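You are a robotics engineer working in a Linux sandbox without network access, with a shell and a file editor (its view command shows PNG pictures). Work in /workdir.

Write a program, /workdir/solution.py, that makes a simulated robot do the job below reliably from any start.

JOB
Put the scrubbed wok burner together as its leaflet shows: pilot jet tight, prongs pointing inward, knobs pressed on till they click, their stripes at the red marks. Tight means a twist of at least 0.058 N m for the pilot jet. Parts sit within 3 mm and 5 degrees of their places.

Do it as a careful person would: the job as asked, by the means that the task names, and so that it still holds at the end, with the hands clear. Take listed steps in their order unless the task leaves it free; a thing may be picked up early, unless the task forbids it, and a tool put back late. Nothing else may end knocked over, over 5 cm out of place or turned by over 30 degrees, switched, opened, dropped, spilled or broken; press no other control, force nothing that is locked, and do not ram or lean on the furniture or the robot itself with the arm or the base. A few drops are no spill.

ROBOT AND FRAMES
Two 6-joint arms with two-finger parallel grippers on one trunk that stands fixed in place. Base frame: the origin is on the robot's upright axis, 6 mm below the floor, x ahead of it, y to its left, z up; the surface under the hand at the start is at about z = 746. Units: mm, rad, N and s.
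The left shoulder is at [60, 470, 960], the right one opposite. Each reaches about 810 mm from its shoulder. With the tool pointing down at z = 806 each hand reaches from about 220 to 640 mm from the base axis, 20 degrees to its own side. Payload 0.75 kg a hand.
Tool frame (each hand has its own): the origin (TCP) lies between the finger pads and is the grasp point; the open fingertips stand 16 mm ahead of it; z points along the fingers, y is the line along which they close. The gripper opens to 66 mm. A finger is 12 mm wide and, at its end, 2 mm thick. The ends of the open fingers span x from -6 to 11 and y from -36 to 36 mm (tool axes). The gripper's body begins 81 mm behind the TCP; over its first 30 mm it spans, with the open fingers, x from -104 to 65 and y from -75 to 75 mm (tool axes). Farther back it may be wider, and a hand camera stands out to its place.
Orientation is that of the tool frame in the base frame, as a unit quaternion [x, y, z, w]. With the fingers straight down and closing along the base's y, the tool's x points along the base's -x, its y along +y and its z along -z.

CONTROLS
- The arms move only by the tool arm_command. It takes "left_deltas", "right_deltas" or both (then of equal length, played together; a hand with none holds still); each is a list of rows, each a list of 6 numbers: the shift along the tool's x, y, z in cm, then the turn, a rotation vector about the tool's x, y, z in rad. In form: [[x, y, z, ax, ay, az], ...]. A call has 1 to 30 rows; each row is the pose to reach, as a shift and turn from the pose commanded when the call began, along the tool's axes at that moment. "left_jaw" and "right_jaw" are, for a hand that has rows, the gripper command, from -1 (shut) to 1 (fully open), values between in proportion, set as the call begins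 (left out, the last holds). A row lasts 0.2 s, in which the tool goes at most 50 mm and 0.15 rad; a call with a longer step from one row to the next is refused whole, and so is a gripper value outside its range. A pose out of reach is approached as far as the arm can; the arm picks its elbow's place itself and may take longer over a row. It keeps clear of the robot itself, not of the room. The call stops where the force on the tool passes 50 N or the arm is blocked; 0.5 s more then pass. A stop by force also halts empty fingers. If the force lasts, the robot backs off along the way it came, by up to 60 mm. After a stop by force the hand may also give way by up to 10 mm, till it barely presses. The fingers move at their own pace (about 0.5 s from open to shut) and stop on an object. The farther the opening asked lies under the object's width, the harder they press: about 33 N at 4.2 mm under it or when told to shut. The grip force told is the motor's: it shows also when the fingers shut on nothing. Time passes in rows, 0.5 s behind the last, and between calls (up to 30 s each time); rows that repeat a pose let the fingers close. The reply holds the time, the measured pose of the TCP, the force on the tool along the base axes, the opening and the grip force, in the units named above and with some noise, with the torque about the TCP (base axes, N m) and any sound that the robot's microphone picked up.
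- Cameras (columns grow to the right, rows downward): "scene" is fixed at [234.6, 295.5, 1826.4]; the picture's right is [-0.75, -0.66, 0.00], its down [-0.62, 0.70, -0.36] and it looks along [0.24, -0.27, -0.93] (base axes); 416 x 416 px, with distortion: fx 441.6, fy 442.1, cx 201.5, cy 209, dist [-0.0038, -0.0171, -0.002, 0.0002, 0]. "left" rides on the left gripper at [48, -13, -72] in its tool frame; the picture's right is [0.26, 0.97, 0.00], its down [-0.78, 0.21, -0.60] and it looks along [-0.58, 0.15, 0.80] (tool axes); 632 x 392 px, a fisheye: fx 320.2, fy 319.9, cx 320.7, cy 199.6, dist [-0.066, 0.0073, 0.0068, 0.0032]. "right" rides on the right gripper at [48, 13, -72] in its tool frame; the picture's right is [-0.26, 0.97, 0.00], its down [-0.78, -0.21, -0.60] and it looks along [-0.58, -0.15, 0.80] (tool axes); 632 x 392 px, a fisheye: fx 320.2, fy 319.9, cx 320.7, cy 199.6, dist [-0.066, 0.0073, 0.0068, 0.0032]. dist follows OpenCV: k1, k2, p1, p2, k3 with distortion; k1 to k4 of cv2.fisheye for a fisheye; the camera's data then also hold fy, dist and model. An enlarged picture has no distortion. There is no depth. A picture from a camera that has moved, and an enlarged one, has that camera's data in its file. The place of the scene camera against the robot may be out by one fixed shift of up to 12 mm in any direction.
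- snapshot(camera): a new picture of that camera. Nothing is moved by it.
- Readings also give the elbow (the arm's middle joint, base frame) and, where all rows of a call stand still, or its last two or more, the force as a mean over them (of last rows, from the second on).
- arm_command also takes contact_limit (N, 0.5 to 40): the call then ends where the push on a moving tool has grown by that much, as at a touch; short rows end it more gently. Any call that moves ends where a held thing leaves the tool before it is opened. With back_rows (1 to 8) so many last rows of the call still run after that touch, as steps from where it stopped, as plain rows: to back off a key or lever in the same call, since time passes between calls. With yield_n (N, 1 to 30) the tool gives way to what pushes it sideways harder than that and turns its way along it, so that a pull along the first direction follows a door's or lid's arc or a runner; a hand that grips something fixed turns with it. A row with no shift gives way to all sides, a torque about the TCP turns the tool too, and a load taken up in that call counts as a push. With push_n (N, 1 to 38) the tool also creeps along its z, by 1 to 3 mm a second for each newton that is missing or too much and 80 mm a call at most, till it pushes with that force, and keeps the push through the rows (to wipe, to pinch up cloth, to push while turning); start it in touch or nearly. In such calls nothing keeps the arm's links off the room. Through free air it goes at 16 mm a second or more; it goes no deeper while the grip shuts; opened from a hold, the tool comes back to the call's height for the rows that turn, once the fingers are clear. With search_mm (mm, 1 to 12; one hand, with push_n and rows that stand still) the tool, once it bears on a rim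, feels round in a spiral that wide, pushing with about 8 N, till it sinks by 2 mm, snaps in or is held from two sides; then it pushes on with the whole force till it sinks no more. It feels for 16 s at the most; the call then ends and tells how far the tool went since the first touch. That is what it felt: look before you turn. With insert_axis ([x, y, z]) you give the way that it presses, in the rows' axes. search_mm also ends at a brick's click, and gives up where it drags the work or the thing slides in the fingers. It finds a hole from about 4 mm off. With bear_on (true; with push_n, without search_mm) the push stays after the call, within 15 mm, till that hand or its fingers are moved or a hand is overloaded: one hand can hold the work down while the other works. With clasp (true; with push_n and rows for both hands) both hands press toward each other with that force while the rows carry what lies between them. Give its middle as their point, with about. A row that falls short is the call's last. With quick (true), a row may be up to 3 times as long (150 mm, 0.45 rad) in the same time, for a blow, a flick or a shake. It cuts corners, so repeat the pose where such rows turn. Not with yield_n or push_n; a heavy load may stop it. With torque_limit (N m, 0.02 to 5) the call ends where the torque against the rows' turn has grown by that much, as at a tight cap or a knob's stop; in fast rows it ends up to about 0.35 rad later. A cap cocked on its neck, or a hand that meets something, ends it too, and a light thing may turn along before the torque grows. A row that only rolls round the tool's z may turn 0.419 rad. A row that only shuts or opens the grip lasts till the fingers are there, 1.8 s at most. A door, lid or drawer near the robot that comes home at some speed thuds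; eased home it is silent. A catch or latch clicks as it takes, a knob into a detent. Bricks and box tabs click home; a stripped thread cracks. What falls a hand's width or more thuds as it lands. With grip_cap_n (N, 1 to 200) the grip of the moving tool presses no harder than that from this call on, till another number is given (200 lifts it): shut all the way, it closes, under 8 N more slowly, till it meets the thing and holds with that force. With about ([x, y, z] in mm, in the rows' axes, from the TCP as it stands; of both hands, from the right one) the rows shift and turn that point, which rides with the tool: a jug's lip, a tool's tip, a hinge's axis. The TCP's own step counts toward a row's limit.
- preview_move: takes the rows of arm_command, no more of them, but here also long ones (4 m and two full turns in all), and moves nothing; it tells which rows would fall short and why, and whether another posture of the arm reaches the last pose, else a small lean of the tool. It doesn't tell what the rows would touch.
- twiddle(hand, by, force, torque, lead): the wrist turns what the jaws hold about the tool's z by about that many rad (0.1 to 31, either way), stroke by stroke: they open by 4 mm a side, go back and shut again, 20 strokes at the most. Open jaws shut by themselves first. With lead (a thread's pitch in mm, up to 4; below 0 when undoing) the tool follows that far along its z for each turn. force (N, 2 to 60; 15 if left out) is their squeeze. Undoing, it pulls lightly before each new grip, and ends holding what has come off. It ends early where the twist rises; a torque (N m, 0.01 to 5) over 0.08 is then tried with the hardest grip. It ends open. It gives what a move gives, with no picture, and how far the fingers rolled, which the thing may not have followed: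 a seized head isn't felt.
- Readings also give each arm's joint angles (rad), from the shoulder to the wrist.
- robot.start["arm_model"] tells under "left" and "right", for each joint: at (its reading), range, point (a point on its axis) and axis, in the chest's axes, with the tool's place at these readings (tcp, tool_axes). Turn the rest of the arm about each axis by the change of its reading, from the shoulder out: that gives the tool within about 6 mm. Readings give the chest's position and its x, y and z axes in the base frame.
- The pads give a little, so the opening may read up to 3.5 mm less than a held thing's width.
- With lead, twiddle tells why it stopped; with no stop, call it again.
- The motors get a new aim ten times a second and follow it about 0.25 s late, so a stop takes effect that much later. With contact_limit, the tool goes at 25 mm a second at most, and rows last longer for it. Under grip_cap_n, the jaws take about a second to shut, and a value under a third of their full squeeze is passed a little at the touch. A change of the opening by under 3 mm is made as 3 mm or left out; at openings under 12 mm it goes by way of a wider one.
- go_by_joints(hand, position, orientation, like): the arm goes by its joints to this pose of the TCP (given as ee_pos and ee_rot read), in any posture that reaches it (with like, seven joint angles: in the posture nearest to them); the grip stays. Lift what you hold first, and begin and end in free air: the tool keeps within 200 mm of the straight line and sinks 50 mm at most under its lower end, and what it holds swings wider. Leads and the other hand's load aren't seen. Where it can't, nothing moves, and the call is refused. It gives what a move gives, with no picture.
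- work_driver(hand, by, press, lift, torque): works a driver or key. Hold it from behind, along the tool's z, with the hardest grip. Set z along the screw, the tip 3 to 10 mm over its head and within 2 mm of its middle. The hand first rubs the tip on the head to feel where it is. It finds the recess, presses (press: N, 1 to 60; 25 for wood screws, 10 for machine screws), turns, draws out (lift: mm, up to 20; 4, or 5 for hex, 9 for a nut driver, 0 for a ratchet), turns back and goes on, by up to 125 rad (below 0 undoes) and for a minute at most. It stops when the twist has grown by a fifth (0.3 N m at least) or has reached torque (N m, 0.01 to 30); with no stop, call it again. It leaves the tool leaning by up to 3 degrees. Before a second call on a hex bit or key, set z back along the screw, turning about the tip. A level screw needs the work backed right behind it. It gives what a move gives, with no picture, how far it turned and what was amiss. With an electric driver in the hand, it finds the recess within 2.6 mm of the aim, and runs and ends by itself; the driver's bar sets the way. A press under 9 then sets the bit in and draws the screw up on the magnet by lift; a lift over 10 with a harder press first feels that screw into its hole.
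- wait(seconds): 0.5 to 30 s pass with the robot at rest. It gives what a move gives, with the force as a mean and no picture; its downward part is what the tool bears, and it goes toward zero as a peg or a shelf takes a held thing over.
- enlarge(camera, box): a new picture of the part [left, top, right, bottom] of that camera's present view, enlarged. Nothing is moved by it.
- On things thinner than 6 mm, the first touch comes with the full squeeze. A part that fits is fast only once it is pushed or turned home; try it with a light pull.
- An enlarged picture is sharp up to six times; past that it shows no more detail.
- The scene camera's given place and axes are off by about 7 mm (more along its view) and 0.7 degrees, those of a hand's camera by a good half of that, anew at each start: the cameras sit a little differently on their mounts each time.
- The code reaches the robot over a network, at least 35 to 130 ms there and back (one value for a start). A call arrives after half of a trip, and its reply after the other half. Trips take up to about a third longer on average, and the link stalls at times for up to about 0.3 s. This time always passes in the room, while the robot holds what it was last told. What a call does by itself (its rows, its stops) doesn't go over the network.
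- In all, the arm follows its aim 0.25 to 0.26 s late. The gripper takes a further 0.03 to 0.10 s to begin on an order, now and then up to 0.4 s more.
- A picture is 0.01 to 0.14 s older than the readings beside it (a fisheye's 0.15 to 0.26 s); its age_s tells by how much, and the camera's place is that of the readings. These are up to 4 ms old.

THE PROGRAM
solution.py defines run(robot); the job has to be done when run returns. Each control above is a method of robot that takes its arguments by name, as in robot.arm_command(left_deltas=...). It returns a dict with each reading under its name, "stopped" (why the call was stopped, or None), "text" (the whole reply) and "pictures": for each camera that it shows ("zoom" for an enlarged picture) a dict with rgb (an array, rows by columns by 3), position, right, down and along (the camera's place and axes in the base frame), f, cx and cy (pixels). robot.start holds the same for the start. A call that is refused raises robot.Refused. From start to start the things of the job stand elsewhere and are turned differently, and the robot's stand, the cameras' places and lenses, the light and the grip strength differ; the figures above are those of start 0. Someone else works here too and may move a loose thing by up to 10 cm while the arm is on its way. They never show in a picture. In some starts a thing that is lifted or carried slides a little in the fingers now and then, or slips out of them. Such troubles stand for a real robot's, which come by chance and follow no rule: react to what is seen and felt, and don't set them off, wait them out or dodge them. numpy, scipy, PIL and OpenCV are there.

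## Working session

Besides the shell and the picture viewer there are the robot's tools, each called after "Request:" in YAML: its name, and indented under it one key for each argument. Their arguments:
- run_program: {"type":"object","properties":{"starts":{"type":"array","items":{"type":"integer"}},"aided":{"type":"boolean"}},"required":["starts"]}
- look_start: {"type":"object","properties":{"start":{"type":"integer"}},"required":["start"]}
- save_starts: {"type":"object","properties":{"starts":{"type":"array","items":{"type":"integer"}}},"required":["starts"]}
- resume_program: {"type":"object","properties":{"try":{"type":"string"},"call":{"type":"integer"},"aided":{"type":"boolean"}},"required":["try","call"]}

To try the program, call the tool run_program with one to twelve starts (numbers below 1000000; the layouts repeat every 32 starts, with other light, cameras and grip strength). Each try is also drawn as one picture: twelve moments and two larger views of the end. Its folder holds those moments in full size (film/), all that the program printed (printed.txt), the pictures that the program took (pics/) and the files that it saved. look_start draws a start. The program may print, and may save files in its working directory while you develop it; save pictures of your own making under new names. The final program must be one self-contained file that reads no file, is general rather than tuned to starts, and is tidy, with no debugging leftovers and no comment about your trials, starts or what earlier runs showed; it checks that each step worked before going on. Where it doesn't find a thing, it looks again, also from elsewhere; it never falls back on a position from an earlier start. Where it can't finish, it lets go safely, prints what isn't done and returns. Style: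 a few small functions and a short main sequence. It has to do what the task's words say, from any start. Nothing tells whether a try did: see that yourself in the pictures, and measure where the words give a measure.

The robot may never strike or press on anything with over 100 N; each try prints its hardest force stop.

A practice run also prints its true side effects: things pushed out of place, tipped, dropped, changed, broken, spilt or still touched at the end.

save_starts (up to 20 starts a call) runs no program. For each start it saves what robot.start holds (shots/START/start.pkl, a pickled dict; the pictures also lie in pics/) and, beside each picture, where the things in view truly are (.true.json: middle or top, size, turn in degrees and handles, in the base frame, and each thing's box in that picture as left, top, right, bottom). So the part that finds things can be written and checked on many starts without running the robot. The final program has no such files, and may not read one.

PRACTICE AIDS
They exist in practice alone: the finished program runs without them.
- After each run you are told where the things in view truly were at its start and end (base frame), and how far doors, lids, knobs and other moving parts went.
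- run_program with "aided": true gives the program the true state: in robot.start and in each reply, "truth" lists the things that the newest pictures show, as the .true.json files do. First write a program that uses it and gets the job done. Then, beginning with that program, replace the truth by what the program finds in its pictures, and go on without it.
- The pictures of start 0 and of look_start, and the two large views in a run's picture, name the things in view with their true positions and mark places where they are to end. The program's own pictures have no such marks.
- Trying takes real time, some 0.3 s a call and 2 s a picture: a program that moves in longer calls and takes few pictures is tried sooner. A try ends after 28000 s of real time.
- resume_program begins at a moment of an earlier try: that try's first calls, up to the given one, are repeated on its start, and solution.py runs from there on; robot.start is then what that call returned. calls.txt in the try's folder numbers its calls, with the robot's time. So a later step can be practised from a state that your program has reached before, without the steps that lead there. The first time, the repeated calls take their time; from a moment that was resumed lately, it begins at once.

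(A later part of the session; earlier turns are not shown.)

```bash
cd /workdir && cat src/1geo.py src/2parts.py src/4kin.py
```

```text
"""Assembles the wok burner: every part is found, gripped and seated by fitting its shape to the cameras' pictures."""
from functools import lru_cache
from itertools import product

import cv2
import numpy as np
from numpy.linalg import inv, norm
from scipy.optimize import least_squares
from scipy.spatial.distance import cdist
from scipy.spatial.transform import Rotation

# ---------------------------------------------------------------- poses (4 x 4, mm)

DEG, ORIGIN = np.pi / 180, np.eye(4)


def shift(x=0.0, y=0.0, z=0.0):
    T = np.eye(4)
    T[:3, 3] = x, y, z
    return T


def motion(twist):
    """The pose for three shifts and a rotation vector."""
    T = shift(*twist[:3])
    T[:3, :3] = Rotation.from_rotvec(twist[3:]).as_matrix()
    return T


def twist_of(T):
    return np.concatenate([T[..., :3, 3], Rotation.from_matrix(T[..., :3, :3]).as_rotvec()], -1)


def turn(axis, angle):
    T, c, s = np.tile(np.eye(4), np.shape(angle) + (1, 1)), np.cos(angle), np.sin(angle)
    i, j = {"x": (1, 2), "y": (2, 0), "z": (0, 1)}[axis]
    T[..., i, i], T[..., i, j], T[..., j, i], T[..., j, j] = c, -s, s, c
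    return T


def spins(count):
    return turn("z", np.arange(count) * 2 * np.pi / count)


def apply(T, points):
    return np.asarray(points, float) @ T[:3, :3].T + T[:3, 3]


def unit(v):
    return v / np.maximum(norm(v, axis=-1, keepdims=True), 1e-9)


def blur(mm, rad):
    """The covariance of a pose that is known to within so much."""
    return np.diag(np.r_[np.broadcast_to(mm, 3), np.broadcast_to(rad, 3)] ** 2)


def about(point, T):
    """The motion T, done about a point."""
    return shift(*point) @ T @ shift(*-np.asarray(point, float))


# ---------------------------------------------------------------- shapes

# How each material looks: brightness, yellowness, redness.
IRON, BRASS, STEEL, BOWL = (.25, 0, 0), (.6, .7, .1), (.7, 0, 0), (.36, .08, .03)
RED, WHITE, BLUE, BENCH, MIRROR = (.12, .3, .7), (.8, 0, 0), (.42, -.4, -.15), (.6, 0, 0), (.4, -.2, -.07)


def lathe(profile, sides=48):
    """Rings of a body of revolution; the profile (radius, height) runs outward along its foot first."""
    a = np.arange(sides) * 2 * np.pi / sides
    return np.array([np.c_[r * np.cos(a), r * np.sin(a), np.full(sides, z)] for r, z in profile])


def boxes(*levels):
    """Rings of a stack of rectangles (x0, x1, y0, y1, z)."""
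    return np.array([[(x0, y0, z), (x1, y0, z), (x1, y1, z), (x0, y1, z)] for x0, x1, y0, y1, z in levels], float)


def capped(rings, centre=None):
    """Closes both ends of a stack of rings."""
    ends = [np.tile(r.mean(0) if centre is None else [*centre, r[0, 2]], (len(r), 1)) for r in (rings[0], rings[-1])]
    return np.array([ends[0], *rings, ends[1]])


def block(x0, x1, y0, y1, z0, z1):
    return capped(boxes((x0, x1, y0, y1, z0), (x0, x1, y0, y1, z1)))


class Shape:
    """A surface of quads, made of pieces (rings, look), with its edges and a cloud of points on it."""

    def __init__(self, *pieces):
        quads, looks, edges, sides = [], [], [], []
        for rings, look in pieces:
            ahead = np.roll(rings, -1, 1)
            q = np.stack([rings[:-1], ahead[:-1], ahead[1:], rings[1:]], 2)
            n = unit(np.cross(q[:, :, 2] - q[:, :, 0], q[:, :, 3] - q[:, :, 1]))
            none = np.zeros_like(n[:1])
            edges += [np.stack([rings, ahead], 2), np.stack([rings[:-1], rings[1:]], 2)]
            sides += [np.stack([np.r_[none, n], np.r_[n, none]], 2), np.stack([np.roll(n, 1, 1), n], 2)]
            quads.append(q.reshape(-1, 4, 3))
            looks.append(np.tile(look, (len(quads[-1]), 1)))
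        self.quads, self.looks = np.concatenate(quads), np.concatenate(looks)
        self.normals = unit(np.cross(self.quads[:, 2] - self.quads[:, 0], self.quads[:, 3] - self.quads[:, 1]))
        self.edges = np.concatenate([e.reshape(-1, 2, 3) for e in edges])
        self.sides = np.concatenate([s.reshape(-1, 2, 3) for s in sides])
        self.sharp = (self.sides[:, 0] * self.sides[:, 1]).sum(1) < .9
        corners = self.quads.reshape(-1, 3)
        self.middle = (corners.min(0) + corners.max(0)) / 2
        self.radius = norm(corners - self.middle, axis=1).max()

    @lru_cache(None)
    def cloud(self, spacing):
        points = []
        for a, b, c, d in self.quads:
            s = np.linspace(0, 1, int(max(norm(b - a), norm(c - d)) / spacing) + 2)[:, None, None]
            t = np.linspace(0, 1, int(max(norm(d - a), norm(c - b)) / spacing) + 2)[None, :, None]
            points.append(((a + s * (b - a)) * (1 - t) + (d + s * (c - d)) * t).reshape(-1, 3))
        points = np.concatenate(points)
        return points[np.unique(np.round(points / (.8 * spacing)), axis=0, return_index=True)[1]]


def cast(eye, rays, things):
    """Distance and shaded look of what each ray meets among the things (shape, pose)."""
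    depth, look = np.full(len(rays), np.inf), np.full((len(rays), 3), np.nan)
    for shape, T in things:
        origin, d = apply(inv(T), eye), rays @ T[:3, :3]
        to = shape.middle - origin
        near = np.flatnonzero((d @ to > np.sqrt(max(to @ to - shape.radius ** 2, 0))) | (norm(to) < shape.radius))
        height = ((shape.quads[:, 0] - origin) * shape.normals).sum(1)
        front = np.flatnonzero(height < -1e-6)
        if not len(near) or not len(front):
            continue
        q, d32 = shape.quads[front] - origin, d[near].astype("f4")
        walls = np.cross(np.roll(q, -1, 1), q).astype("f4")
        inside = d32 @ walls[:, 0].T >= 0
        for k in (1, 2, 3):
            inside &= d32 @ walls[:, k].T >= 0
        ray, face = np.nonzero(inside)
        ray, face = near[ray], front[face]
        t = height[face] / np.minimum((d[ray] * shape.normals[face]).sum(1), -1e-9)
        order = np.argsort(-t)
        order = order[t[order] < depth[ray[order]]]
        ray, face = ray[order], face[order]
        depth[ray], look[ray] = t[order], shape.looks[face]
        look[ray, 0] *= .35 + .65 * np.clip(1.4 * shape.normals[face] @ T[2, :3], 0, 1)
    return depth, look


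# ---------------------------------------------------------------- the burner, its parts and the gripper
# The world frame lies in the middle of the burner, on the deck of its body, with x pointing away from the knobs.

BOARD_TOP, TABLE_TOP = -45, -57
SOCKETS = [turn("z", a * DEG) @ shift(-101) for a in (-135, 135, -45, 45)]
HOLDERS = [shift(-146, 178.5 + 52 * k, BOARD_TOP) for k in range(4)]
STUD, SHAFTS = shift(-64), [shift(-131, 50), shift(-131, -50)]


def sleeve(T, height):
    outer, inner = (-14.6, 14.6, -10.6, 10.6), (-10.6, 10.6, -6.6, 6.6)
    return apply(T, boxes((*outer, -3), (*outer, height), (*inner, height), (*inner, -3)))


def patch(*corners):
    return capped(np.array([corners], float))[1:]


BODY = Shape((lathe([(73, 1), (0, 1)]), BOWL), (lathe([(77, -3), (77, 5.5), (75.5, 7), (73, 7), (73, 1)]), STEEL),
             (lathe([(31, 1), (31, 6.5), (29.5, 8), (27, 8), (27, 1)], 32), IRON),
             (lathe([(8.7, 1), (8.7, 16.5), (7.2, 18), (3.8, 18)], 24), BRASS), (lathe([(3.8, 18), (0, 18)], 24), IRON),
             (apply(STUD, lathe([(6, 1), (6, 2.8), (3, 2.8), (3, 10.6), (2, 12.3), (0, 12.3)], 16)), BRASS),
             *[(apply(T, lathe([(11, -3), (11, 3.2), (2.9, 3.2), (2.9, 13.3), (2.1, 14.4), (0, 14.4)], 24)), BRASS) for T in SHAFTS],
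             *[(apply(T, patch((20.8, 0, .05), (28, -4.3, .05), (28, 4.3, .05))), RED) for T in SHAFTS],
             *[(sleeve(T, 16), IRON) for T in SOCKETS])
CASING = Shape((block(-158, 107.5, -108, 108, BOARD_TOP, 0), STEEL))
BOARD = Shape((block(-180, 160, -370, 370, TABLE_TOP, BOARD_TOP), BLUE), *[(sleeve(T, 14), BLUE) for T in HOLDERS])
TABLE = Shape((block(-420, 300, -595, 700, TABLE_TOP - 30, TABLE_TOP), BENCH))
SURROUNDINGS = [(CASING, ORIGIN), (BOARD, ORIGIN), (TABLE, ORIGIN)]


def mirrored(rings, opening, look):
    rings = capped(np.array(rings, float)) + [0, opening / 2 + .2, 0]
    return (rings, look), ((rings * [1, -1, 1])[:, ::-1], look)


@lru_cache(None)
def fingertips(opening):
    return Shape(*mirrored([[(-15.1, 3.45, -25), (20.85, 3.45, -25), (16.3, 19.7, -25), (-11, 19.7, -25)],
                            [(-1.43, 0, 16), (8.8, 0, 16), (8.2, 1.8, 16), (-1, 1.8, 16)]], opening, (0, 0, 0)))


@lru_cache(None)
def knuckles(opening):
    return Shape(*mirrored(boxes((-30, 27, 5, 28, -72), (-23, 27, 4, 27, -46), (-21, 27, 4, 25, -38), (-16, 21, 3, 20, -24)), opening, IRON))


PALM = Shape(*[(block(*b), IRON) for b in ((-21, 24, -75, 75, -100, -72), (-66, 24, -32, 32, -200, -97),
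                                           (-113, -65, -28, 28, -140, -95), (40, 66, -27, 27, -95, -69))])


def hand_cloud(opening):
    return np.r_[fingertips(round(opening)).cloud(5), knuckles(round(opening)).cloud(12), PALM.cloud(12)]


def grips(point, heading, reach, width, opening, steepest=60, penalty=0):
    """Tool poses, in a part's frame, that pinch it at a point, from all the slants about the closing line."""
    slants = np.arange(-steepest, steepest + 1, 5) * DEG
    return [dict(pose=shift(*point) @ turn("z", heading * DEG) @ turn("y", np.pi + slant) @ flip @ shift(-3.6, 0, -reach),
                 width=width, opening=opening, penalty=penalty) for slant in slants for flip in spins(2)]


class Kind:
    """A sort of part: its shape and grips, how deep it enters its seat, and how it shows from above."""

    def __init__(self, name, shape, grips, depth, spot, tilts=(0,), round=True, drop=0, weight=.5):
        self.name, self.shape, self.grips, self.depth, self.spot, self.tilts, self.round = name, shape, grips, depth, spot, tilts, round
        self.alike, self.drop, self.weight = spins(36 if round else 1), drop, weight


JET = Kind("pilot jet", Shape((lathe([(0, 0), (3.2, 0)], 16), IRON), (lathe([(3.2, 0), (7.5, 0), (7.5, 11.6), (0, 11.6)], 24), BRASS),
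                              (lathe([(7.5, 11.6), (7.5, 29.8), (3.5, 34.6), (0, 34.6)], 6), BRASS),
                              (lathe([(3.9, 34), (3.9, 39), (2.2, 40), (0, 40)], 16), BRASS)),
           grips((0, 0, 22), 0, 14, 14, 30, 95), 9.5, ("brass", 0, 11, 10), (90,))
INNER = Kind("inner burner", Shape((lathe([(9.5, 0), (16, 0), (16, 19.8), (21, 34.2), (21, 40), (12.8, 40), (11.85, 39), (11.85, 20),
                                           (9.5, 20), (9.5, 0)], 32), IRON)), grips((0, 0, 36), 0, 8, 42, 60), 17, ("iron", 0, 21, 35))
CROWN = Kind("flame crown", Shape((lathe([(0, 0), (11.2, 0), (11.2, 7.2), (21, 7.2), (21, 18.3), (16.5, 22.2), (0, 23)], 32), BRASS)),
             grips((0, 0, 14), 0, 13, 42, 60), 7, ("brass", 0, 21, 18))
RING = Kind("burner ring", Shape((lathe([(33.8, 0), (51, 0), (53, 2), (53, 24), (51, 26), (36, 26), (36, 31.6), (34.5, 33), (32, 33),
                                         (32, 1.8), (33.8, 0)]), IRON)), grips((0, 34, 32), 0, 16, 4, 16, 50), 7, ("iron", 32, 53, 24), (0, 12), drop=8, weight=4.5)
FLAME = Kind("flame ring", Shape((lathe([(38.8, 0), (53, 0), (53, 12.8), (50.6, 16), (36.8, 16), (36.8, 2), (38.8, 0)]), BRASS)),
             grips((0, 44.5, 7.5), 0, 16, 16, 30), 7, ("brass", 37, 53, 14), (0, 12), drop=4, weight=3)
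GUARD = Kind("wind guard", Shape((lathe([(78, 46), (78, 1.7), (79.5, 0), (81.2, 0), (81.2, 46)], 64), MIRROR),
                                 (lathe([(81.2, 46), (78, 46)], 64), WHITE)), grips((0, 79.5, 38), 0, 8, 4, 18), 7, ("edge", 77, 82, 46), weight=3)
PRONG_SIDE = np.array([(-10, 0), (10, 0), (10, 55), (45, 55), (45, 64), (0, 82), (-10, 82)])
PRONG = Kind("wok prong", Shape((apply(turn("x", np.pi / 2), capped(np.array([np.insert(PRONG_SIDE, 2, y, 1) for y in (-6, 6)], float),
                                                                    (0, 65))), IRON)),
             grips((4, 0, 68), 0, 6, 12, 30, 70) + grips((24, 0, 64), 0, 10, 12, 30, 70, 1) + grips((17.5, 0, 60), 90, 10, 55, 66, 70, 2),
             16, ("iron", 0, 12, 12), (0, 90), False, weight=2)
KNOB = Kind("gas knob", Shape((lathe([(0, 0), (3.4, 0)], 16), (-.5, .3, .5)), (lathe([(3.4, 0), (18, 0), (18, 11.9), (0, 11.9)], 32), RED),
                              (block(-18.6, 18.6, -5.7, 5.7, 11.9, 29.7), RED),
                              (patch((2.6, -1.6, 30), (18, -1.6, 30), (18, 1.6, 30), (2.6, 1.6, 30)), WHITE)),
            grips((0, 0, 21), 0, 12, 11, 30, 90) + grips((0, 0, 17), 90, 12, 36, 54, 90, 3), 11, ("red", 0, 18, 15), (0, 30), False)


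# ---------------------------------------------------------------- the arms' geometry

UPPER_ARM, FOREARM, HAND, CROOK = 305.85, 300., 199.75, .196
LOWEST, HIGHEST = np.array([-2, -.9, .26, -2.95, .2, -2.95]), np.array([2, 1.2 + CROOK, 2.3, 2.95, 2.12, 2.95])


def forward(q):
    """The tool's pose, seen from the shoulder, for the joint angles q."""
    a, b, c, d, e, f = np.moveaxis(np.asarray(q), -1, 0)
    return (turn("z", a) @ turn("y", b) @ shift(z=UPPER_ARM) @ turn("y", c) @ shift(z=FOREARM)
            @ turn("z", d) @ turn("y", e) @ turn("z", f) @ shift(z=HAND))


def backward(T):
    """The joint angles for tool poses seen from the shoulder; the elbow is straight where they are out of reach."""
    w = T[..., :3, 3] - HAND * T[..., :3, 2]
    waist = np.arctan2(w[..., 1], w[..., 0])
    elbow = np.arccos(np.clip(((w * w).sum(-1) - UPPER_ARM ** 2 - FOREARM ** 2) / (2 * UPPER_ARM * FOREARM), -1, 1))
    shoulder = np.arctan2(norm(w[..., :2], axis=-1), w[..., 2]) - np.arctan2(FOREARM * np.sin(elbow), UPPER_ARM + FOREARM * np.cos(elbow))
    M = turn("y", -shoulder - elbow) @ turn("z", -waist) @ T
    return np.stack([waist, shoulder, elbow, np.arctan2(M[..., 1, 2], M[..., 0, 2]), np.arccos(np.clip(M[..., 2, 2], -1, 1)),
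                     np.arctan2(M[..., 2, 1], -M[..., 2, 0])], -1)


def overloaded(q, weight):
    """Whether a weight (N) is held so far out that the shoulder can still lower it, but no longer raise it."""
    return moment(q) + weight * norm(forward(q)[..., :2, 3], axis=-1) / 1000 > 10.8


def moment(q):
    """The moment (N m) of the arm's own weight about the shoulder."""
    b, c = q[..., 1], q[..., 2]
    return (15.8 * UPPER_ARM * np.sin(b) + 7.5 * FOREARM * np.sin(b + c) + 4 * norm(forward(q)[..., :2, 3], axis=-1)) / 1000


def strain(q):
    """How awkward postures are: infinite past the joints' limits, and growing toward them."""
    slack = np.minimum(q - LOWEST, HIGHEST - q)
    cost = (np.maximum(1 - slack / [.1, .12, .4, .2, .2, .2], 0) ** 2) @ [1, 3, 6, 2, 2, 2] + 6 * np.maximum(.8 - q[..., 4], 0) ** 2
    return np.where(slack.min(-1) > 0, cost, np.inf)
```

```bash
cd /workdir && cat src/5arm.py src/x4.py
```

```text
# ---------------------------------------------------------------- cameras and arms

class Mishap(Exception):
    """A step did not go as planned."""


class Camera:
    def __init__(self, robot, name, hands):
        self.robot, self.name, self.hands = robot, name, hands
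        self.lens = Picture(robot.start["pictures"][name])
        self.mount = self.lens.given

    def pose(self):
        return ORIGIN

    def eye(self):
        return self.pose() @ self.mount

    def picture(self, reply):
        return Picture(next(iter(reply["pictures"].values())), self.eye(), [m for hand in self.hands for m in hand.shapes()])

    def snapshot(self):
        return self.picture(self.robot.snapshot(camera=self.name))

    def zoom(self, point, radius):
        """An enlarged picture of a ball about a point."""
        self.lens.pose, size = self.eye(), self.lens.size
        half = np.clip(self.lens.focus[0] * radius / norm(point - self.eye()[:3, 3]), size[0] / 12, size[1] / 2 - 1)
        centre = np.clip(self.lens.project(point), half, size - half)
        return self.picture(self.robot.enlarge(camera=self.name, box=[int(v) for v in (*(centre - half), *(centre + half))]))

    def look(self, point):
        return self.zoom(point, 105) if norm(point - self.eye()[:3, 3]) > 165 else self.snapshot()


class Arm(Camera):
    """An arm with its camera. Its joints stick, so each is aimed past its goal by the play that friction leaves it."""
    STIFFNESS = np.array([240, 240, 270, 60, 115, 40]) * 1000
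    PAD = np.array([3.6, 0, 12])

    def __init__(self, robot, name, hands):
        super().__init__(robot, name, hands)
        self.side = 1 if name == "left" else -1
        self.shoulder = self.base = shift(60, 470 * self.side, 960)
        self.errors, self.sightings = np.zeros(9), []
        self.note(robot.start)
        self.mount = inv(self.pose()) @ self.lens.given
        self.aim, self.way, self.load, self.idle = self.angles, np.zeros(6), 0, 0

    def note(self, reply):
        self.reply, self.opening = reply, reply[self.name + "_opening"]
        reading = shift(*reply[self.name + "_ee_pos"])
        reading[:3, :3] = Rotation.from_quat(reply[self.name + "_ee_rot"]).as_matrix()
        self.angles = backward(inv(self.shoulder) @ reading)
        self.support = reply.get(self.name + "_mean force", reply[self.name + "_wrist_force"])[2]

    def pose(self, q=None, errors=None):
        errors = self.errors if errors is None else errors
        return shift(*errors[6:]) @ self.base @ forward((self.angles if q is None else q) + errors[:6])

    def solve(self, T):
        return backward(inv(shift(*self.errors[6:]) @ self.base) @ T) - self.errors[:6]

    def shapes(self):
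        return [(shape, self.pose()) for shape in (fingertips(round(self.opening)), knuckles(round(self.opening)), PALM)]

    def bulk(self, q):
        """Points on the hand and around the forearm."""
        forearm = self.base @ turn("z", q[0]) @ turn("y", q[1]) @ shift(z=UPPER_ARM) @ turn("y", q[2])
        return np.r_[apply(self.pose(q), hand_cloud(40)[::7]), apply(forearm, lathe([(45, z) for z in range(0, 331, 55)], 6)).reshape(-1, 3)]

    def calibrate(self, angles, eye):
        """Refits the joints' zero errors and the shoulder's place, given where the camera was at some joint angles."""
        self.sightings.append((angles, eye @ inv(self.mount)))
        q, seen = map(np.array, zip(*self.sightings))

        def misfit(errors):
            off = twist_of(inv(self.pose(q, errors) @ shift(z=40)) @ seen @ shift(z=40)) / np.repeat([.5, .004], 3)
            return np.r_[off.ravel(), errors / [.03, .01, .01, .04, .03, .05, 25, 25, 15]]
        self.errors = least_squares(misfit, self.errors, loss="soft_l1", x_scale=[.01] * 6 + [5] * 3).x

    def jacobian(self, point):
        """How a point of the tool shifts, and the tool turns, with each joint."""
        now, moved = self.pose() @ shift(*point), self.pose(self.angles + 1e-5 * np.eye(6)) @ shift(*point)
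        return np.c_[moved[:, :3, 3] - now[:3, 3], twist_of(moved @ inv(now))[:, 3:]].T / 1e-5

    def play(self, q):
        return (self.way - 1) * [2.2, 1.75 * moment(q), 7, 3.2, 3.5, 1.7] / 1000

    def send(self, aims, opening=None, **options):
        """Plays one row for each set of joint aims."""
        if opening is not None:
            options[self.name + "_jaw"] = float(np.clip(opening / 33 - 1, -1, 1))
        for first in range(0, len(aims), 30):
            chunk = np.array(aims[first:first + 30])
            rows = twist_of(inv(forward(self.aim)) @ forward(chunk)) * np.repeat([.1, 1], 3)
            self.note(self.robot.arm_command(**{self.name + "_deltas": rows.tolist()}, **options))
            self.aim = chunk[-1]
            if stopped := self.reply["stopped"]:
                self.relax()
                raise Mishap(stopped)

    def relax(self):
        """Makes the arm aim at where it is."""
        self.aim = self.angles
        self.jump(self.angles - [0, .002 * moment(self.angles), .009, 0, 0, 0])

    def jaws(self, opening, **options):
        self.send([self.aim] * 3, opening, **options)

    def jump(self, q):
        """Goes to joint angles by the robot's own means, which also tells what it is then aiming at."""
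        T = self.shoulder @ forward(q)
        like = np.insert((q + [0, -CROOK, CROOK, 0, 0, 0]) * np.where([1, 0, 0, 1, 0, 1], -self.side, 1), 2, 0)
        self.note(self.robot.go_by_joints(hand=self.name, position=T[:3, 3].tolist(), like=like.tolist(),
                                          orientation=Rotation.from_matrix(T[:3, :3]).as_quat().tolist()))
        self.aim, self.way = q, np.zeros(6)

    def follow(self, *corners, pace=30, opening=None, rest=0):
        """Moves through sets of joint angles, by about pace mm a row."""
        last, aims, sag = self.angles, [self.aim], self.aim - self.angles - self.play(self.angles)
        for q in corners:
            self.way = np.where(abs(q - last) > 4e-4, np.sign(q - last), self.way)
            last, aim = q, q + sag + self.play(q)
            rows = int(abs(aim - aims[-1]) @ [700, 700, 450, 320, 320, 320] / pace) + 1
            aims += list(np.linspace(aims[-1], aim, rows + 1)[1:])
        self.send(aims[1:] + aims[-1:] * rest, opening)

    def reach(self, T, opening=None):
        """Moves to a pose nearby, or as close as the length of the arm and the strength of its shoulder allow."""
        q = self.solve(T)
        stretch = max(self.angles[1] - q[1], 0) if overloaded(self.angles, self.load) else 0
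        q += min(stretch, (q[2] - .2) / 2) * np.array([0, 1, -2, 0, 1, 0])
        if abs(q - self.angles).max() > 1.5 or (q < LOWEST - .08).any() or (q > HIGHEST + [0, .02, 0, .08, .06, .08]).any():
            raise Mishap("out of reach")
        self.follow(q, pace=20, opening=opening, rest=1)

    def lower(self, goal, point=PAD, within=.6, push=3.5):
        """Lowers a point of the tool onto its goal; tells whether it met something on the way.

        The waist and the wrist, which stick least, keep it within so many mm of the plumb line; with None it gives way sideways."""
        weights, reluctance = np.array([1, 1, 0, 25, 25, 25]), np.diag([150, 1e5, 1e5, 15, 15, 8])
        for _ in range(40):
            off = np.r_[apply(goal, point) - apply(self.pose(), point), twist_of(goal @ inv(self.pose()))[3:]]
            height, astray = -off[2], max(norm(off[:2]) - within, 0) if within else 0
            if height < .8 and not astray:
                break
            J = self.jacobian(point)
            A = J * weights[:, None] * bool(within)
            steer = np.linalg.solve(A.T @ A + reluctance ** 2, A.T @ (off * weights))
            step = min(height - 4 * astray, height / 3 + 1.5, 10 if within else 3) + J[2] @ steer
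            self.follow(self.solve(shift(z=-max(step, 0)) @ self.pose()) + steer)
            if self.support > self.idle + push:
                return True
        return False

    def tare(self):
        """Sets the joints going downward and notes the force that the free hand then feels."""
        self.follow(self.solve(shift(z=-1) @ self.pose()), rest=1)
        self.idle = self.support


def main(robot):
    b=Bench(robot);a=b.arms[1];R=[]
    a.jump(np.array([.6,0,1.75,0,1.39,0]));q=np.array([.1,.95,.7,.2,.9,.5]);a.follow(q,pace=45);q=a.aim.copy()
    def st(tag,d,n,rows=1):
        for _ in range(n):
            a.send([a.aim+np.array(d)/1000*(k+1)/rows for k in range(rows)]);R.append((tag,a.aim,np.delete(a.reply['right_joint angles'],2)+[0,CROOK,-CROOK,0,0,0],a.angles))
    st(0,[0,0,0,0,0,1.5],30);st(0,[0,0,0,0,0,-1.5],20)
    st(1,[0,0,0,0,1,0],40);st(1,[0,0,0,0,-1,0],30)
    st(2,[0,0,0,0,5,0],12);st(2,[0,0,0,0,-5,0],12)
    st(3,[.5,0,0,0,0,0],25);st(3,[3,0,0,0,0,0],20)
    pickle.dump(R,open('R.pkl','wb'))
```

```bash
cd /workdir && cat src/3vis.py src/6see.py
```

```text
# ---------------------------------------------------------------- pictures and fitting

class Picture:
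    """A camera's picture, as brightness, yellowness and redness, with its lens, its pose and what blocks its view."""

    def __init__(self, data, pose=None, masks=()):
        self.given = shift(*data["position"])
        self.given[:3, :3] = Rotation.from_matrix(np.c_[data["right"], data["down"], data["along"]]).as_matrix()
        self.pose = self.given if pose is None else pose
        self.masks = [(shape, inv(self.pose) @ T) for shape, T in masks]
        self.focus = np.array([data["f"], data.get("fy", data["f"])])
        self.centre = np.array([data["cx"], data["cy"]]) - .5
        self.fisheye = data["dist"] if data.get("model") == "fisheye" else None
        self.rgb = data["rgb"]
        r, g, b = cv2.split(cv2.GaussianBlur(self.rgb.astype("f4") / 255, (0, 0), .8))
        gain = 1 / (cv2.GaussianBlur((r + g + b) / 3, (0, 0), 8) + .3)
        self.look = cv2.merge([.2 * (r + g + b), np.minimum(r, g) - b + .3 * (r - b), r - g]) * gain[..., None]
        self.size = np.array(self.rgb.shape[1::-1])

    def tone(self, name):
        """How much each pixel is of a tone, from 0 to 1."""
        r, g, b = cv2.split(cv2.GaussianBlur(self.rgb.astype("f4") / 255, (0, 0), 1))
        red, yellow, blue = np.array([r - g, np.minimum(r, g) - b, b - r]) / (r + g + b + .1)
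        factors = {"red": [red / .3], "brass": [yellow / .2, 2.5 - red / .1], "iron": [2.5 - np.maximum(r, b) / .2, 1.3 - blue / .15],
                   "edge": [norm(np.gradient(self.look, axis=(0, 1)), axis=(0, 3)) / .06]}
        return np.clip(factors[name], 0, 1).prod(0)

    def project(self, points):
        p = apply(inv(self.pose), points)
        if self.fisheye is None:
            return self.centre + self.focus * p[..., :2] / np.maximum(p[..., 2:], 1e-3)
        r = norm(p[..., :2], axis=-1, keepdims=True) + 1e-9
        a = np.minimum(np.arctan2(r, p[..., 2:]), 1.3)
        return self.centre + self.focus * p[..., :2] / r * a * np.polyval([*self.fisheye[::-1], 1], a * a)

    def holds(self, pixels, margin=3):
        inside = ((pixels > margin) & (pixels < self.size - 1 - margin)).all(-1)
        return inside if self.fisheye is None else inside & (norm(pixels - self.centre, axis=-1) < 305)

    def free(self, rays):
        """How far the view is free along these rays."""
        return cast(np.zeros(3), rays @ self.pose[:3, :3], self.masks)[0]

    def at(self, pixels):
        flat = pixels.reshape(len(pixels), -1, 2).astype("f4")
        return cv2.remap(self.look, flat, None, cv2.INTER_LINEAR, borderMode=cv2.BORDER_REPLICATE).reshape(*pixels.shape[:-1], 3)


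class Outline:
    """Points on the edges that some things should show in a picture, and the change of look across each."""

    def __init__(self, picture, things, others=(), count=500):
        self.picture, eye = picture, picture.pose[:3, 3]
        ends = []
        for shape, T in things:
            facing = (shape.sides * (apply(inv(T), eye) - shape.edges[:, :1])).sum(2) > 0
            shown = np.where(shape.sharp, facing.any(1), facing[:, 0] != facing[:, 1])
            ends.append(apply(T, shape.edges[shown]))
        ends = np.concatenate(ends)
        a, b = ends[:, 0], ends[:, 1]
        length = norm(unit(b - eye) - unit(a - eye), axis=1) * picture.focus[0]
        length *= picture.holds(picture.project((a + b) / 2)) | (length > 40)
        marks = np.arange(1.5, length.sum(), max(3, length.sum() / (2 * count)))
        k = np.searchsorted(np.cumsum(length), marks)
        along = (np.cumsum(length)[k] - marks) / length[k]
        points, tangent = b[k] + along[:, None] * (a - b)[k], unit(b - a)[k]
        keep = picture.holds(picture.project(points))
        points, tangent = points[keep], tangent[keep]
        rays, distance = unit(points - eye), norm(points - eye, axis=1)
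        across = unit(np.cross(rays, tangent)) / picture.focus[0]
        fan = np.concatenate([rays, rays - 1.6 * across, rays + 1.6 * across])
        depth, look = cast(eye, fan, [*things, *others])
        depth, look = depth.reshape(3, -1), look.reshape(3, -1, 3)
        step = look[2] - look[1]
        keep = (depth[0] > distance - .5) & (depth[1:].max(0) > distance - 6) & ~(norm(step, axis=1) < .06)
        aside = across * (3 + picture.focus[0] / 150)
        keep[keep] = picture.free(np.r_[(rays - aside)[keep], (rays + aside)[keep]]).reshape(2, -1).min(0) > distance[keep] - 2
        self.points, self.step = points[keep], step[keep]
        self.normal = unit(picture.project(self.points + (across * distance[:, None])[keep]) - picture.project(self.points))
        self.weight = np.clip(np.nan_to_num(norm(self.step, axis=1), nan=.2) / .3, .3, 1)

    def response(self, pixels):
        """How well the picture changes as expected at these pixels (points x places x 2), from 0 to 1."""
        n = self.normal[:, None]
        change = self.picture.at(pixels + n) - self.picture.at(pixels - n)
        signed, size = (change * unit(np.nan_to_num(self.step))[:, None]).sum(2), norm(change, axis=2)
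        return np.where(np.isnan(self.step[:, :1]), .7 * size, np.maximum(signed, 0) + .15 * size)

    def peaks(self, points, reach):
        """Offsets along the normals and strengths of the four best edges near each point."""
        s = np.arange(-reach - 1, reach + 1.1, .5 if reach < 8 else 1)
        start = self.picture.project(points)
        line = start[:, None] + s[None, :, None] * self.normal[:, None]
        side = self.normal[:, None, ::-1] * [1.2, -1.2]
        r = (self.response(line - side) + self.response(line) + self.response(line + side)) / 3
        a, b, c = r[:, :-2], r[:, 1:-1], r[:, 2:]
        strength = np.where((b > a) & (b >= c), b, 0)
        place = s[1:-1] + (s[1] - s[0]) * np.clip((c - a) / (2 * np.maximum(2 * b - a - c, 1e-9)), -.5, .5)
        best = np.argsort(-strength, 1)[:, :4]
        strength = np.take_along_axis(strength, best, 1) / (.06 * self.weight[:, None])
        return (start * self.normal).sum(1)[:, None] + np.take_along_axis(place, best, 1), strength ** 2 / (1 + strength ** 2)

    def slide(self, reach, stride=1):
        """The shift in the picture, within reach, at which the outline fits best, and its score."""
        g = np.arange(-reach, reach + 1, stride)
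        shifts = np.stack(np.meshgrid(g, g), 2).reshape(-1, 2)
        r = self.response(self.picture.project(self.points)[:, None] + shifts) / (.06 * self.weight[:, None])
        score = self.weight @ (r * r / (1 + r * r)) / (self.weight.sum() + 3)
        return shifts[score.argmax()], score.max()


def fit(pictures, things, others=(), pivot=None, sigma=(10, .1), reaches=(12, 5, 3), count=500):
    """The rigid motion of the things that makes their edges meet those in the pictures, its score and covariance.

    sigma gives the spread expected of the shift and of the turn about the pivot: two or six numbers, or a covariance."""
    pivot = apply(things[0][1], things[0][0].middle) if pivot is None else pivot
    prior = inv(sigma) if np.ndim(sigma) == 2 else np.diag(np.repeat(sigma, 6 // len(sigma)) ** -2.)
    x, score, info = np.zeros(6), 0., prior
    for reach in reaches:
        M = about(pivot, motion(x))
        outlines = [Outline(p, [(s, M @ T) for s, T in things], others, count) for p in pictures]
        outlines = [(o, apply(inv(M), o.points), *o.peaks(o.points, reach)) for o in outlines if len(o.points) > 5]
        if not outlines:
            return M, 0., inv(prior)
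        for width in np.geomspace(reach / 2, max(reach / 6, .7), 5):
            M, info, pull, met, due = about(pivot, motion(x)), prior.copy(), -prior @ x, 0, 3
            for o, points, places, strength in outlines:
                p = apply(M, points)
                now = o.picture.project(p)
                slope = np.stack([((o.picture.project(p + .01 * e) - now) * o.normal).sum(1) * 100 for e in np.eye(3)], 1)
                J = np.c_[slope, np.cross(p - pivot - x[:3], slope)]
                gap = places - (now * o.normal).sum(1)[:, None]
                w = strength * np.exp(-gap ** 2 / (2 * width ** 2))
                w *= (o.weight / (w.sum(1) + .15) / (4 * width ** 2))[:, None]
                info += J.T @ (J * w.sum(1)[:, None])
                pull += J.T @ (w * gap).sum(1)
                met += o.weight @ (strength * np.exp(-gap ** 2 / 4.5)).max(1)
                due += o.weight.sum()
            step = np.linalg.solve(info, pull)
            x, score = np.r_[x[:3] + step[:3], twist_of(motion(step) @ motion(x))[3:]], met / due
    return about(pivot, motion(x)), score, inv(info)


# ---------------------------------------------------------------- finding things

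def lock(pictures, things, others, sigma, reaches):
    """Corrects the pose of a camera's pictures by things whose places are known; returns the score."""
    M, score, _ = fit(pictures, things, others, sigma=sigma, reaches=reaches)
    for picture in pictures:
        picture.pose = inv(M) @ picture.pose
    return score


def lock_roughly(picture, yaws, reach):
    """Finds the burner in a picture whose pose is only roughly known; returns the score."""
    start, things, tries = picture.pose, [(BODY, ORIGIN), *SURROUNDINGS[:2]], []
    for yaw in yaws:
        picture.pose = turn("z", yaw * DEG) @ start
        (right, down), _ = Outline(picture, things[:2], SURROUNDINGS[1:], 150).slide(reach, 2)
        picture.pose = picture.pose @ motion(np.array([0, 0, 0, down, -right, 0]) / picture.focus[0])
        lock([picture], things, SURROUNDINGS[2:], (20, 20, 20, .08, .08, .1), (16, 12, 8, 5))
        tries.append((lock([picture], things[:1], SURROUNDINGS, (5, .02), (5, 3)), picture.pose))
    score, picture.pose = max(tries, key=lambda t: t[0])
    return score


def spots(pictures, kind, known):
    """Rays from a camera to the patches of its pictures that look most like a kind of part, the best first."""
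    (tone, inner, outer, height), eye = kind.spot, pictures[0].pose[:3, 3]
    x, y = np.meshgrid(np.arange(-420, 280, 2), np.arange(-600, 376, 2), indexing="ij")
    points, match = np.stack([x, y, np.full(x.shape, BOARD_TOP + height)], 2), np.zeros(x.shape)
    r = norm(np.mgrid[-outer - 10:outer + 11:2, -outer - 10:outer + 11:2], axis=0)
    on, around = (r >= inner) & (r <= outer), (r > inner - 10) & (r < outer + 10) & ((r < inner - 2) | (r > outer + 2))
    for picture in pictures:
        pixels = picture.project(points)
        contrast = cv2.filter2D(cv2.remap(picture.tone(tone), pixels.astype("f4"), None, cv2.INTER_LINEAR), -1,
                                on / on.sum() - around / around.sum())
        match = np.maximum(match, contrast * picture.holds(pixels, 15))
    peaks = (match == cv2.dilate(match, np.ones((19, 19)))) & (match > .1) & ((x < 160) | (abs(y) > 230))
    rays = unit(points[peaks] + [0, 0, min(kind.shape.middle[2] - height, 0)] - eye)
    rank = match[peaks] * np.where(np.isinf(cast(eye, rays, SURROUNDINGS[:1])[0]), 1, .6)
    rays = rays[np.argsort(-rank)]
    return rays[np.isinf(cast(eye, rays, known)[0]) & np.isinf(pictures[0].free(rays))]


def hides(picture, thing):
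    """Whether a thing hides the edges that the burner's body has behind it, as it must if it is really there."""
    outline, eye = Outline(picture, [(BODY, ORIGIN)], SURROUNDINGS, 2000), picture.pose[:3, 3]
    behind = np.isfinite(cast(eye, unit(outline.points - eye), [thing])[0])
    return behind.sum() < 20 or outline.peaks(outline.points, 1)[1][behind, 0].mean() < .5


def attitudes(kind, tilts):
    """Turns of a part that cover all ways to lie at these tilts."""
    rolls = spins(1) if kind.round else spins(12)
    return [yaw @ turn("y", tilt * DEG) @ roll for tilt in tilts for yaw in spins(1 + int(15 * np.sqrt(np.sin(tilt * DEG)))) for roll in rolls]


def evidence(picture, thing, others):
    """The length of a thing's edges that a picture shows, less what would be seen by chance."""
    outline = Outline(picture, [thing], others, 5000)
    return outline.weight @ (outline.peaks(outline.points, 2)[1][:, 0] - .35) if len(outline.points) else 0


def search(picture, kind, ray, terrain, others):
    """The score and pose of a part that lies, any way up, about where a ray meets the ground."""
    eye, shape, found = picture.pose[:3, 3], kind.shape, []
    for tilts in (kind.tilts, [t for t in range(0, 181, 30) if t not in kind.tilts]):
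        tries = []
        for R in attitudes(kind, tilts):
            T = terrain.landing(shape, R, eye, ray)
            scale, outline = norm(apply(T, shape.middle) - eye) / picture.focus[0], Outline(picture, [(shape, T)], others, 60)
            if len(outline.points) > 8:
                pixels, score = outline.slide(int(13 / scale), max(1, round(.8 / scale)))
                tries.append((score, shift(*picture.pose[:3, :2] @ pixels * scale) @ T))
        for keep, reaches in ((8, (12, 7)), (3, (5, 3))):
            best, tries = sorted(tries, key=lambda t: -t[0])[:keep], []
            for _, T in best:
                T = terrain.landing(shape, T, eye, unit(apply(T, shape.middle) - eye))
                M, score, _ = fit([picture], [(shape, T)], others, sigma=(3, 3, .7, .15, .15, .15), reaches=reaches, count=200)
                tries.append((score, M @ T))
        found += [(score, T, evidence(picture, (shape, T), others) * (1 if tilts is kind.tilts else .8))
                  for score, T in tries if hides(picture, (shape, T))]
        score, T, _ = max(found, key=lambda t: t[2], default=(0, None, 0))
        if score > .66:
            break
    return score, T


def track(picture, shape, T, spread, others, doubt):
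    """The score, pose and spread of a thing in a picture, given a rough pose and the spread of that.

    doubt is the spread of the picture's own pose."""
    middle, eye = apply(T, shape.middle), picture.pose[:3, 3]
    scale, sigma = norm(middle - eye) / picture.focus[0], np.sqrt(np.diag(spread))
    reach = int(np.clip((2 * sigma[:3].max() + shape.radius * np.median(sigma[3:])) / scale, 6, 40))
    starts, tries = [np.zeros(6)], []
    if np.median(sigma[3:]) > .05:
        starts += [sign * 1.3 * sigma * e for e in np.eye(6)[3:] for sign in (1, -1)]
    for k, start in enumerate([starts[0], *starts]):
        guess = about(middle, motion(start)) @ T
        outline = Outline(picture, [(shape, guess)], others, 100)
        if len(outline.points) > 8:
            if k:
                guess = shift(*picture.pose[:3, :2] @ outline.slide(reach, 2)[0] * scale) @ guess
            guess = fit([picture], [(shape, guess)], others, sigma=spread, reaches=(min(reach, 20), min(reach, 10), 6), count=200)[0] @ guess
            off = twist_of(about(-middle, guess @ inv(T)))
            tries.append((evidence(picture, (shape, guess), others) - off @ np.linalg.solve(spread, off), guess))
    if not tries:
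        return np.nan, T, spread
    guess = max(tries, key=lambda t: t[0])[1]
    loose = blur(3, .1)
    M, score, cov = fit([picture], [(shape, guess)], others, sigma=loose, reaches=(4, 3))
    seen, ray = inv(cov) - inv(loose), np.r_[.01 * (middle - eye), 0, 0, 0]
    seen = np.linalg.solve(2 * np.eye(6) + seen @ (doubt + np.outer(ray, ray)), seen)
    spread = inv(seen + inv(spread))
    return score, about(middle, motion(spread @ seen @ twist_of(about(-middle, M @ guess @ inv(T))))) @ T, spread
```

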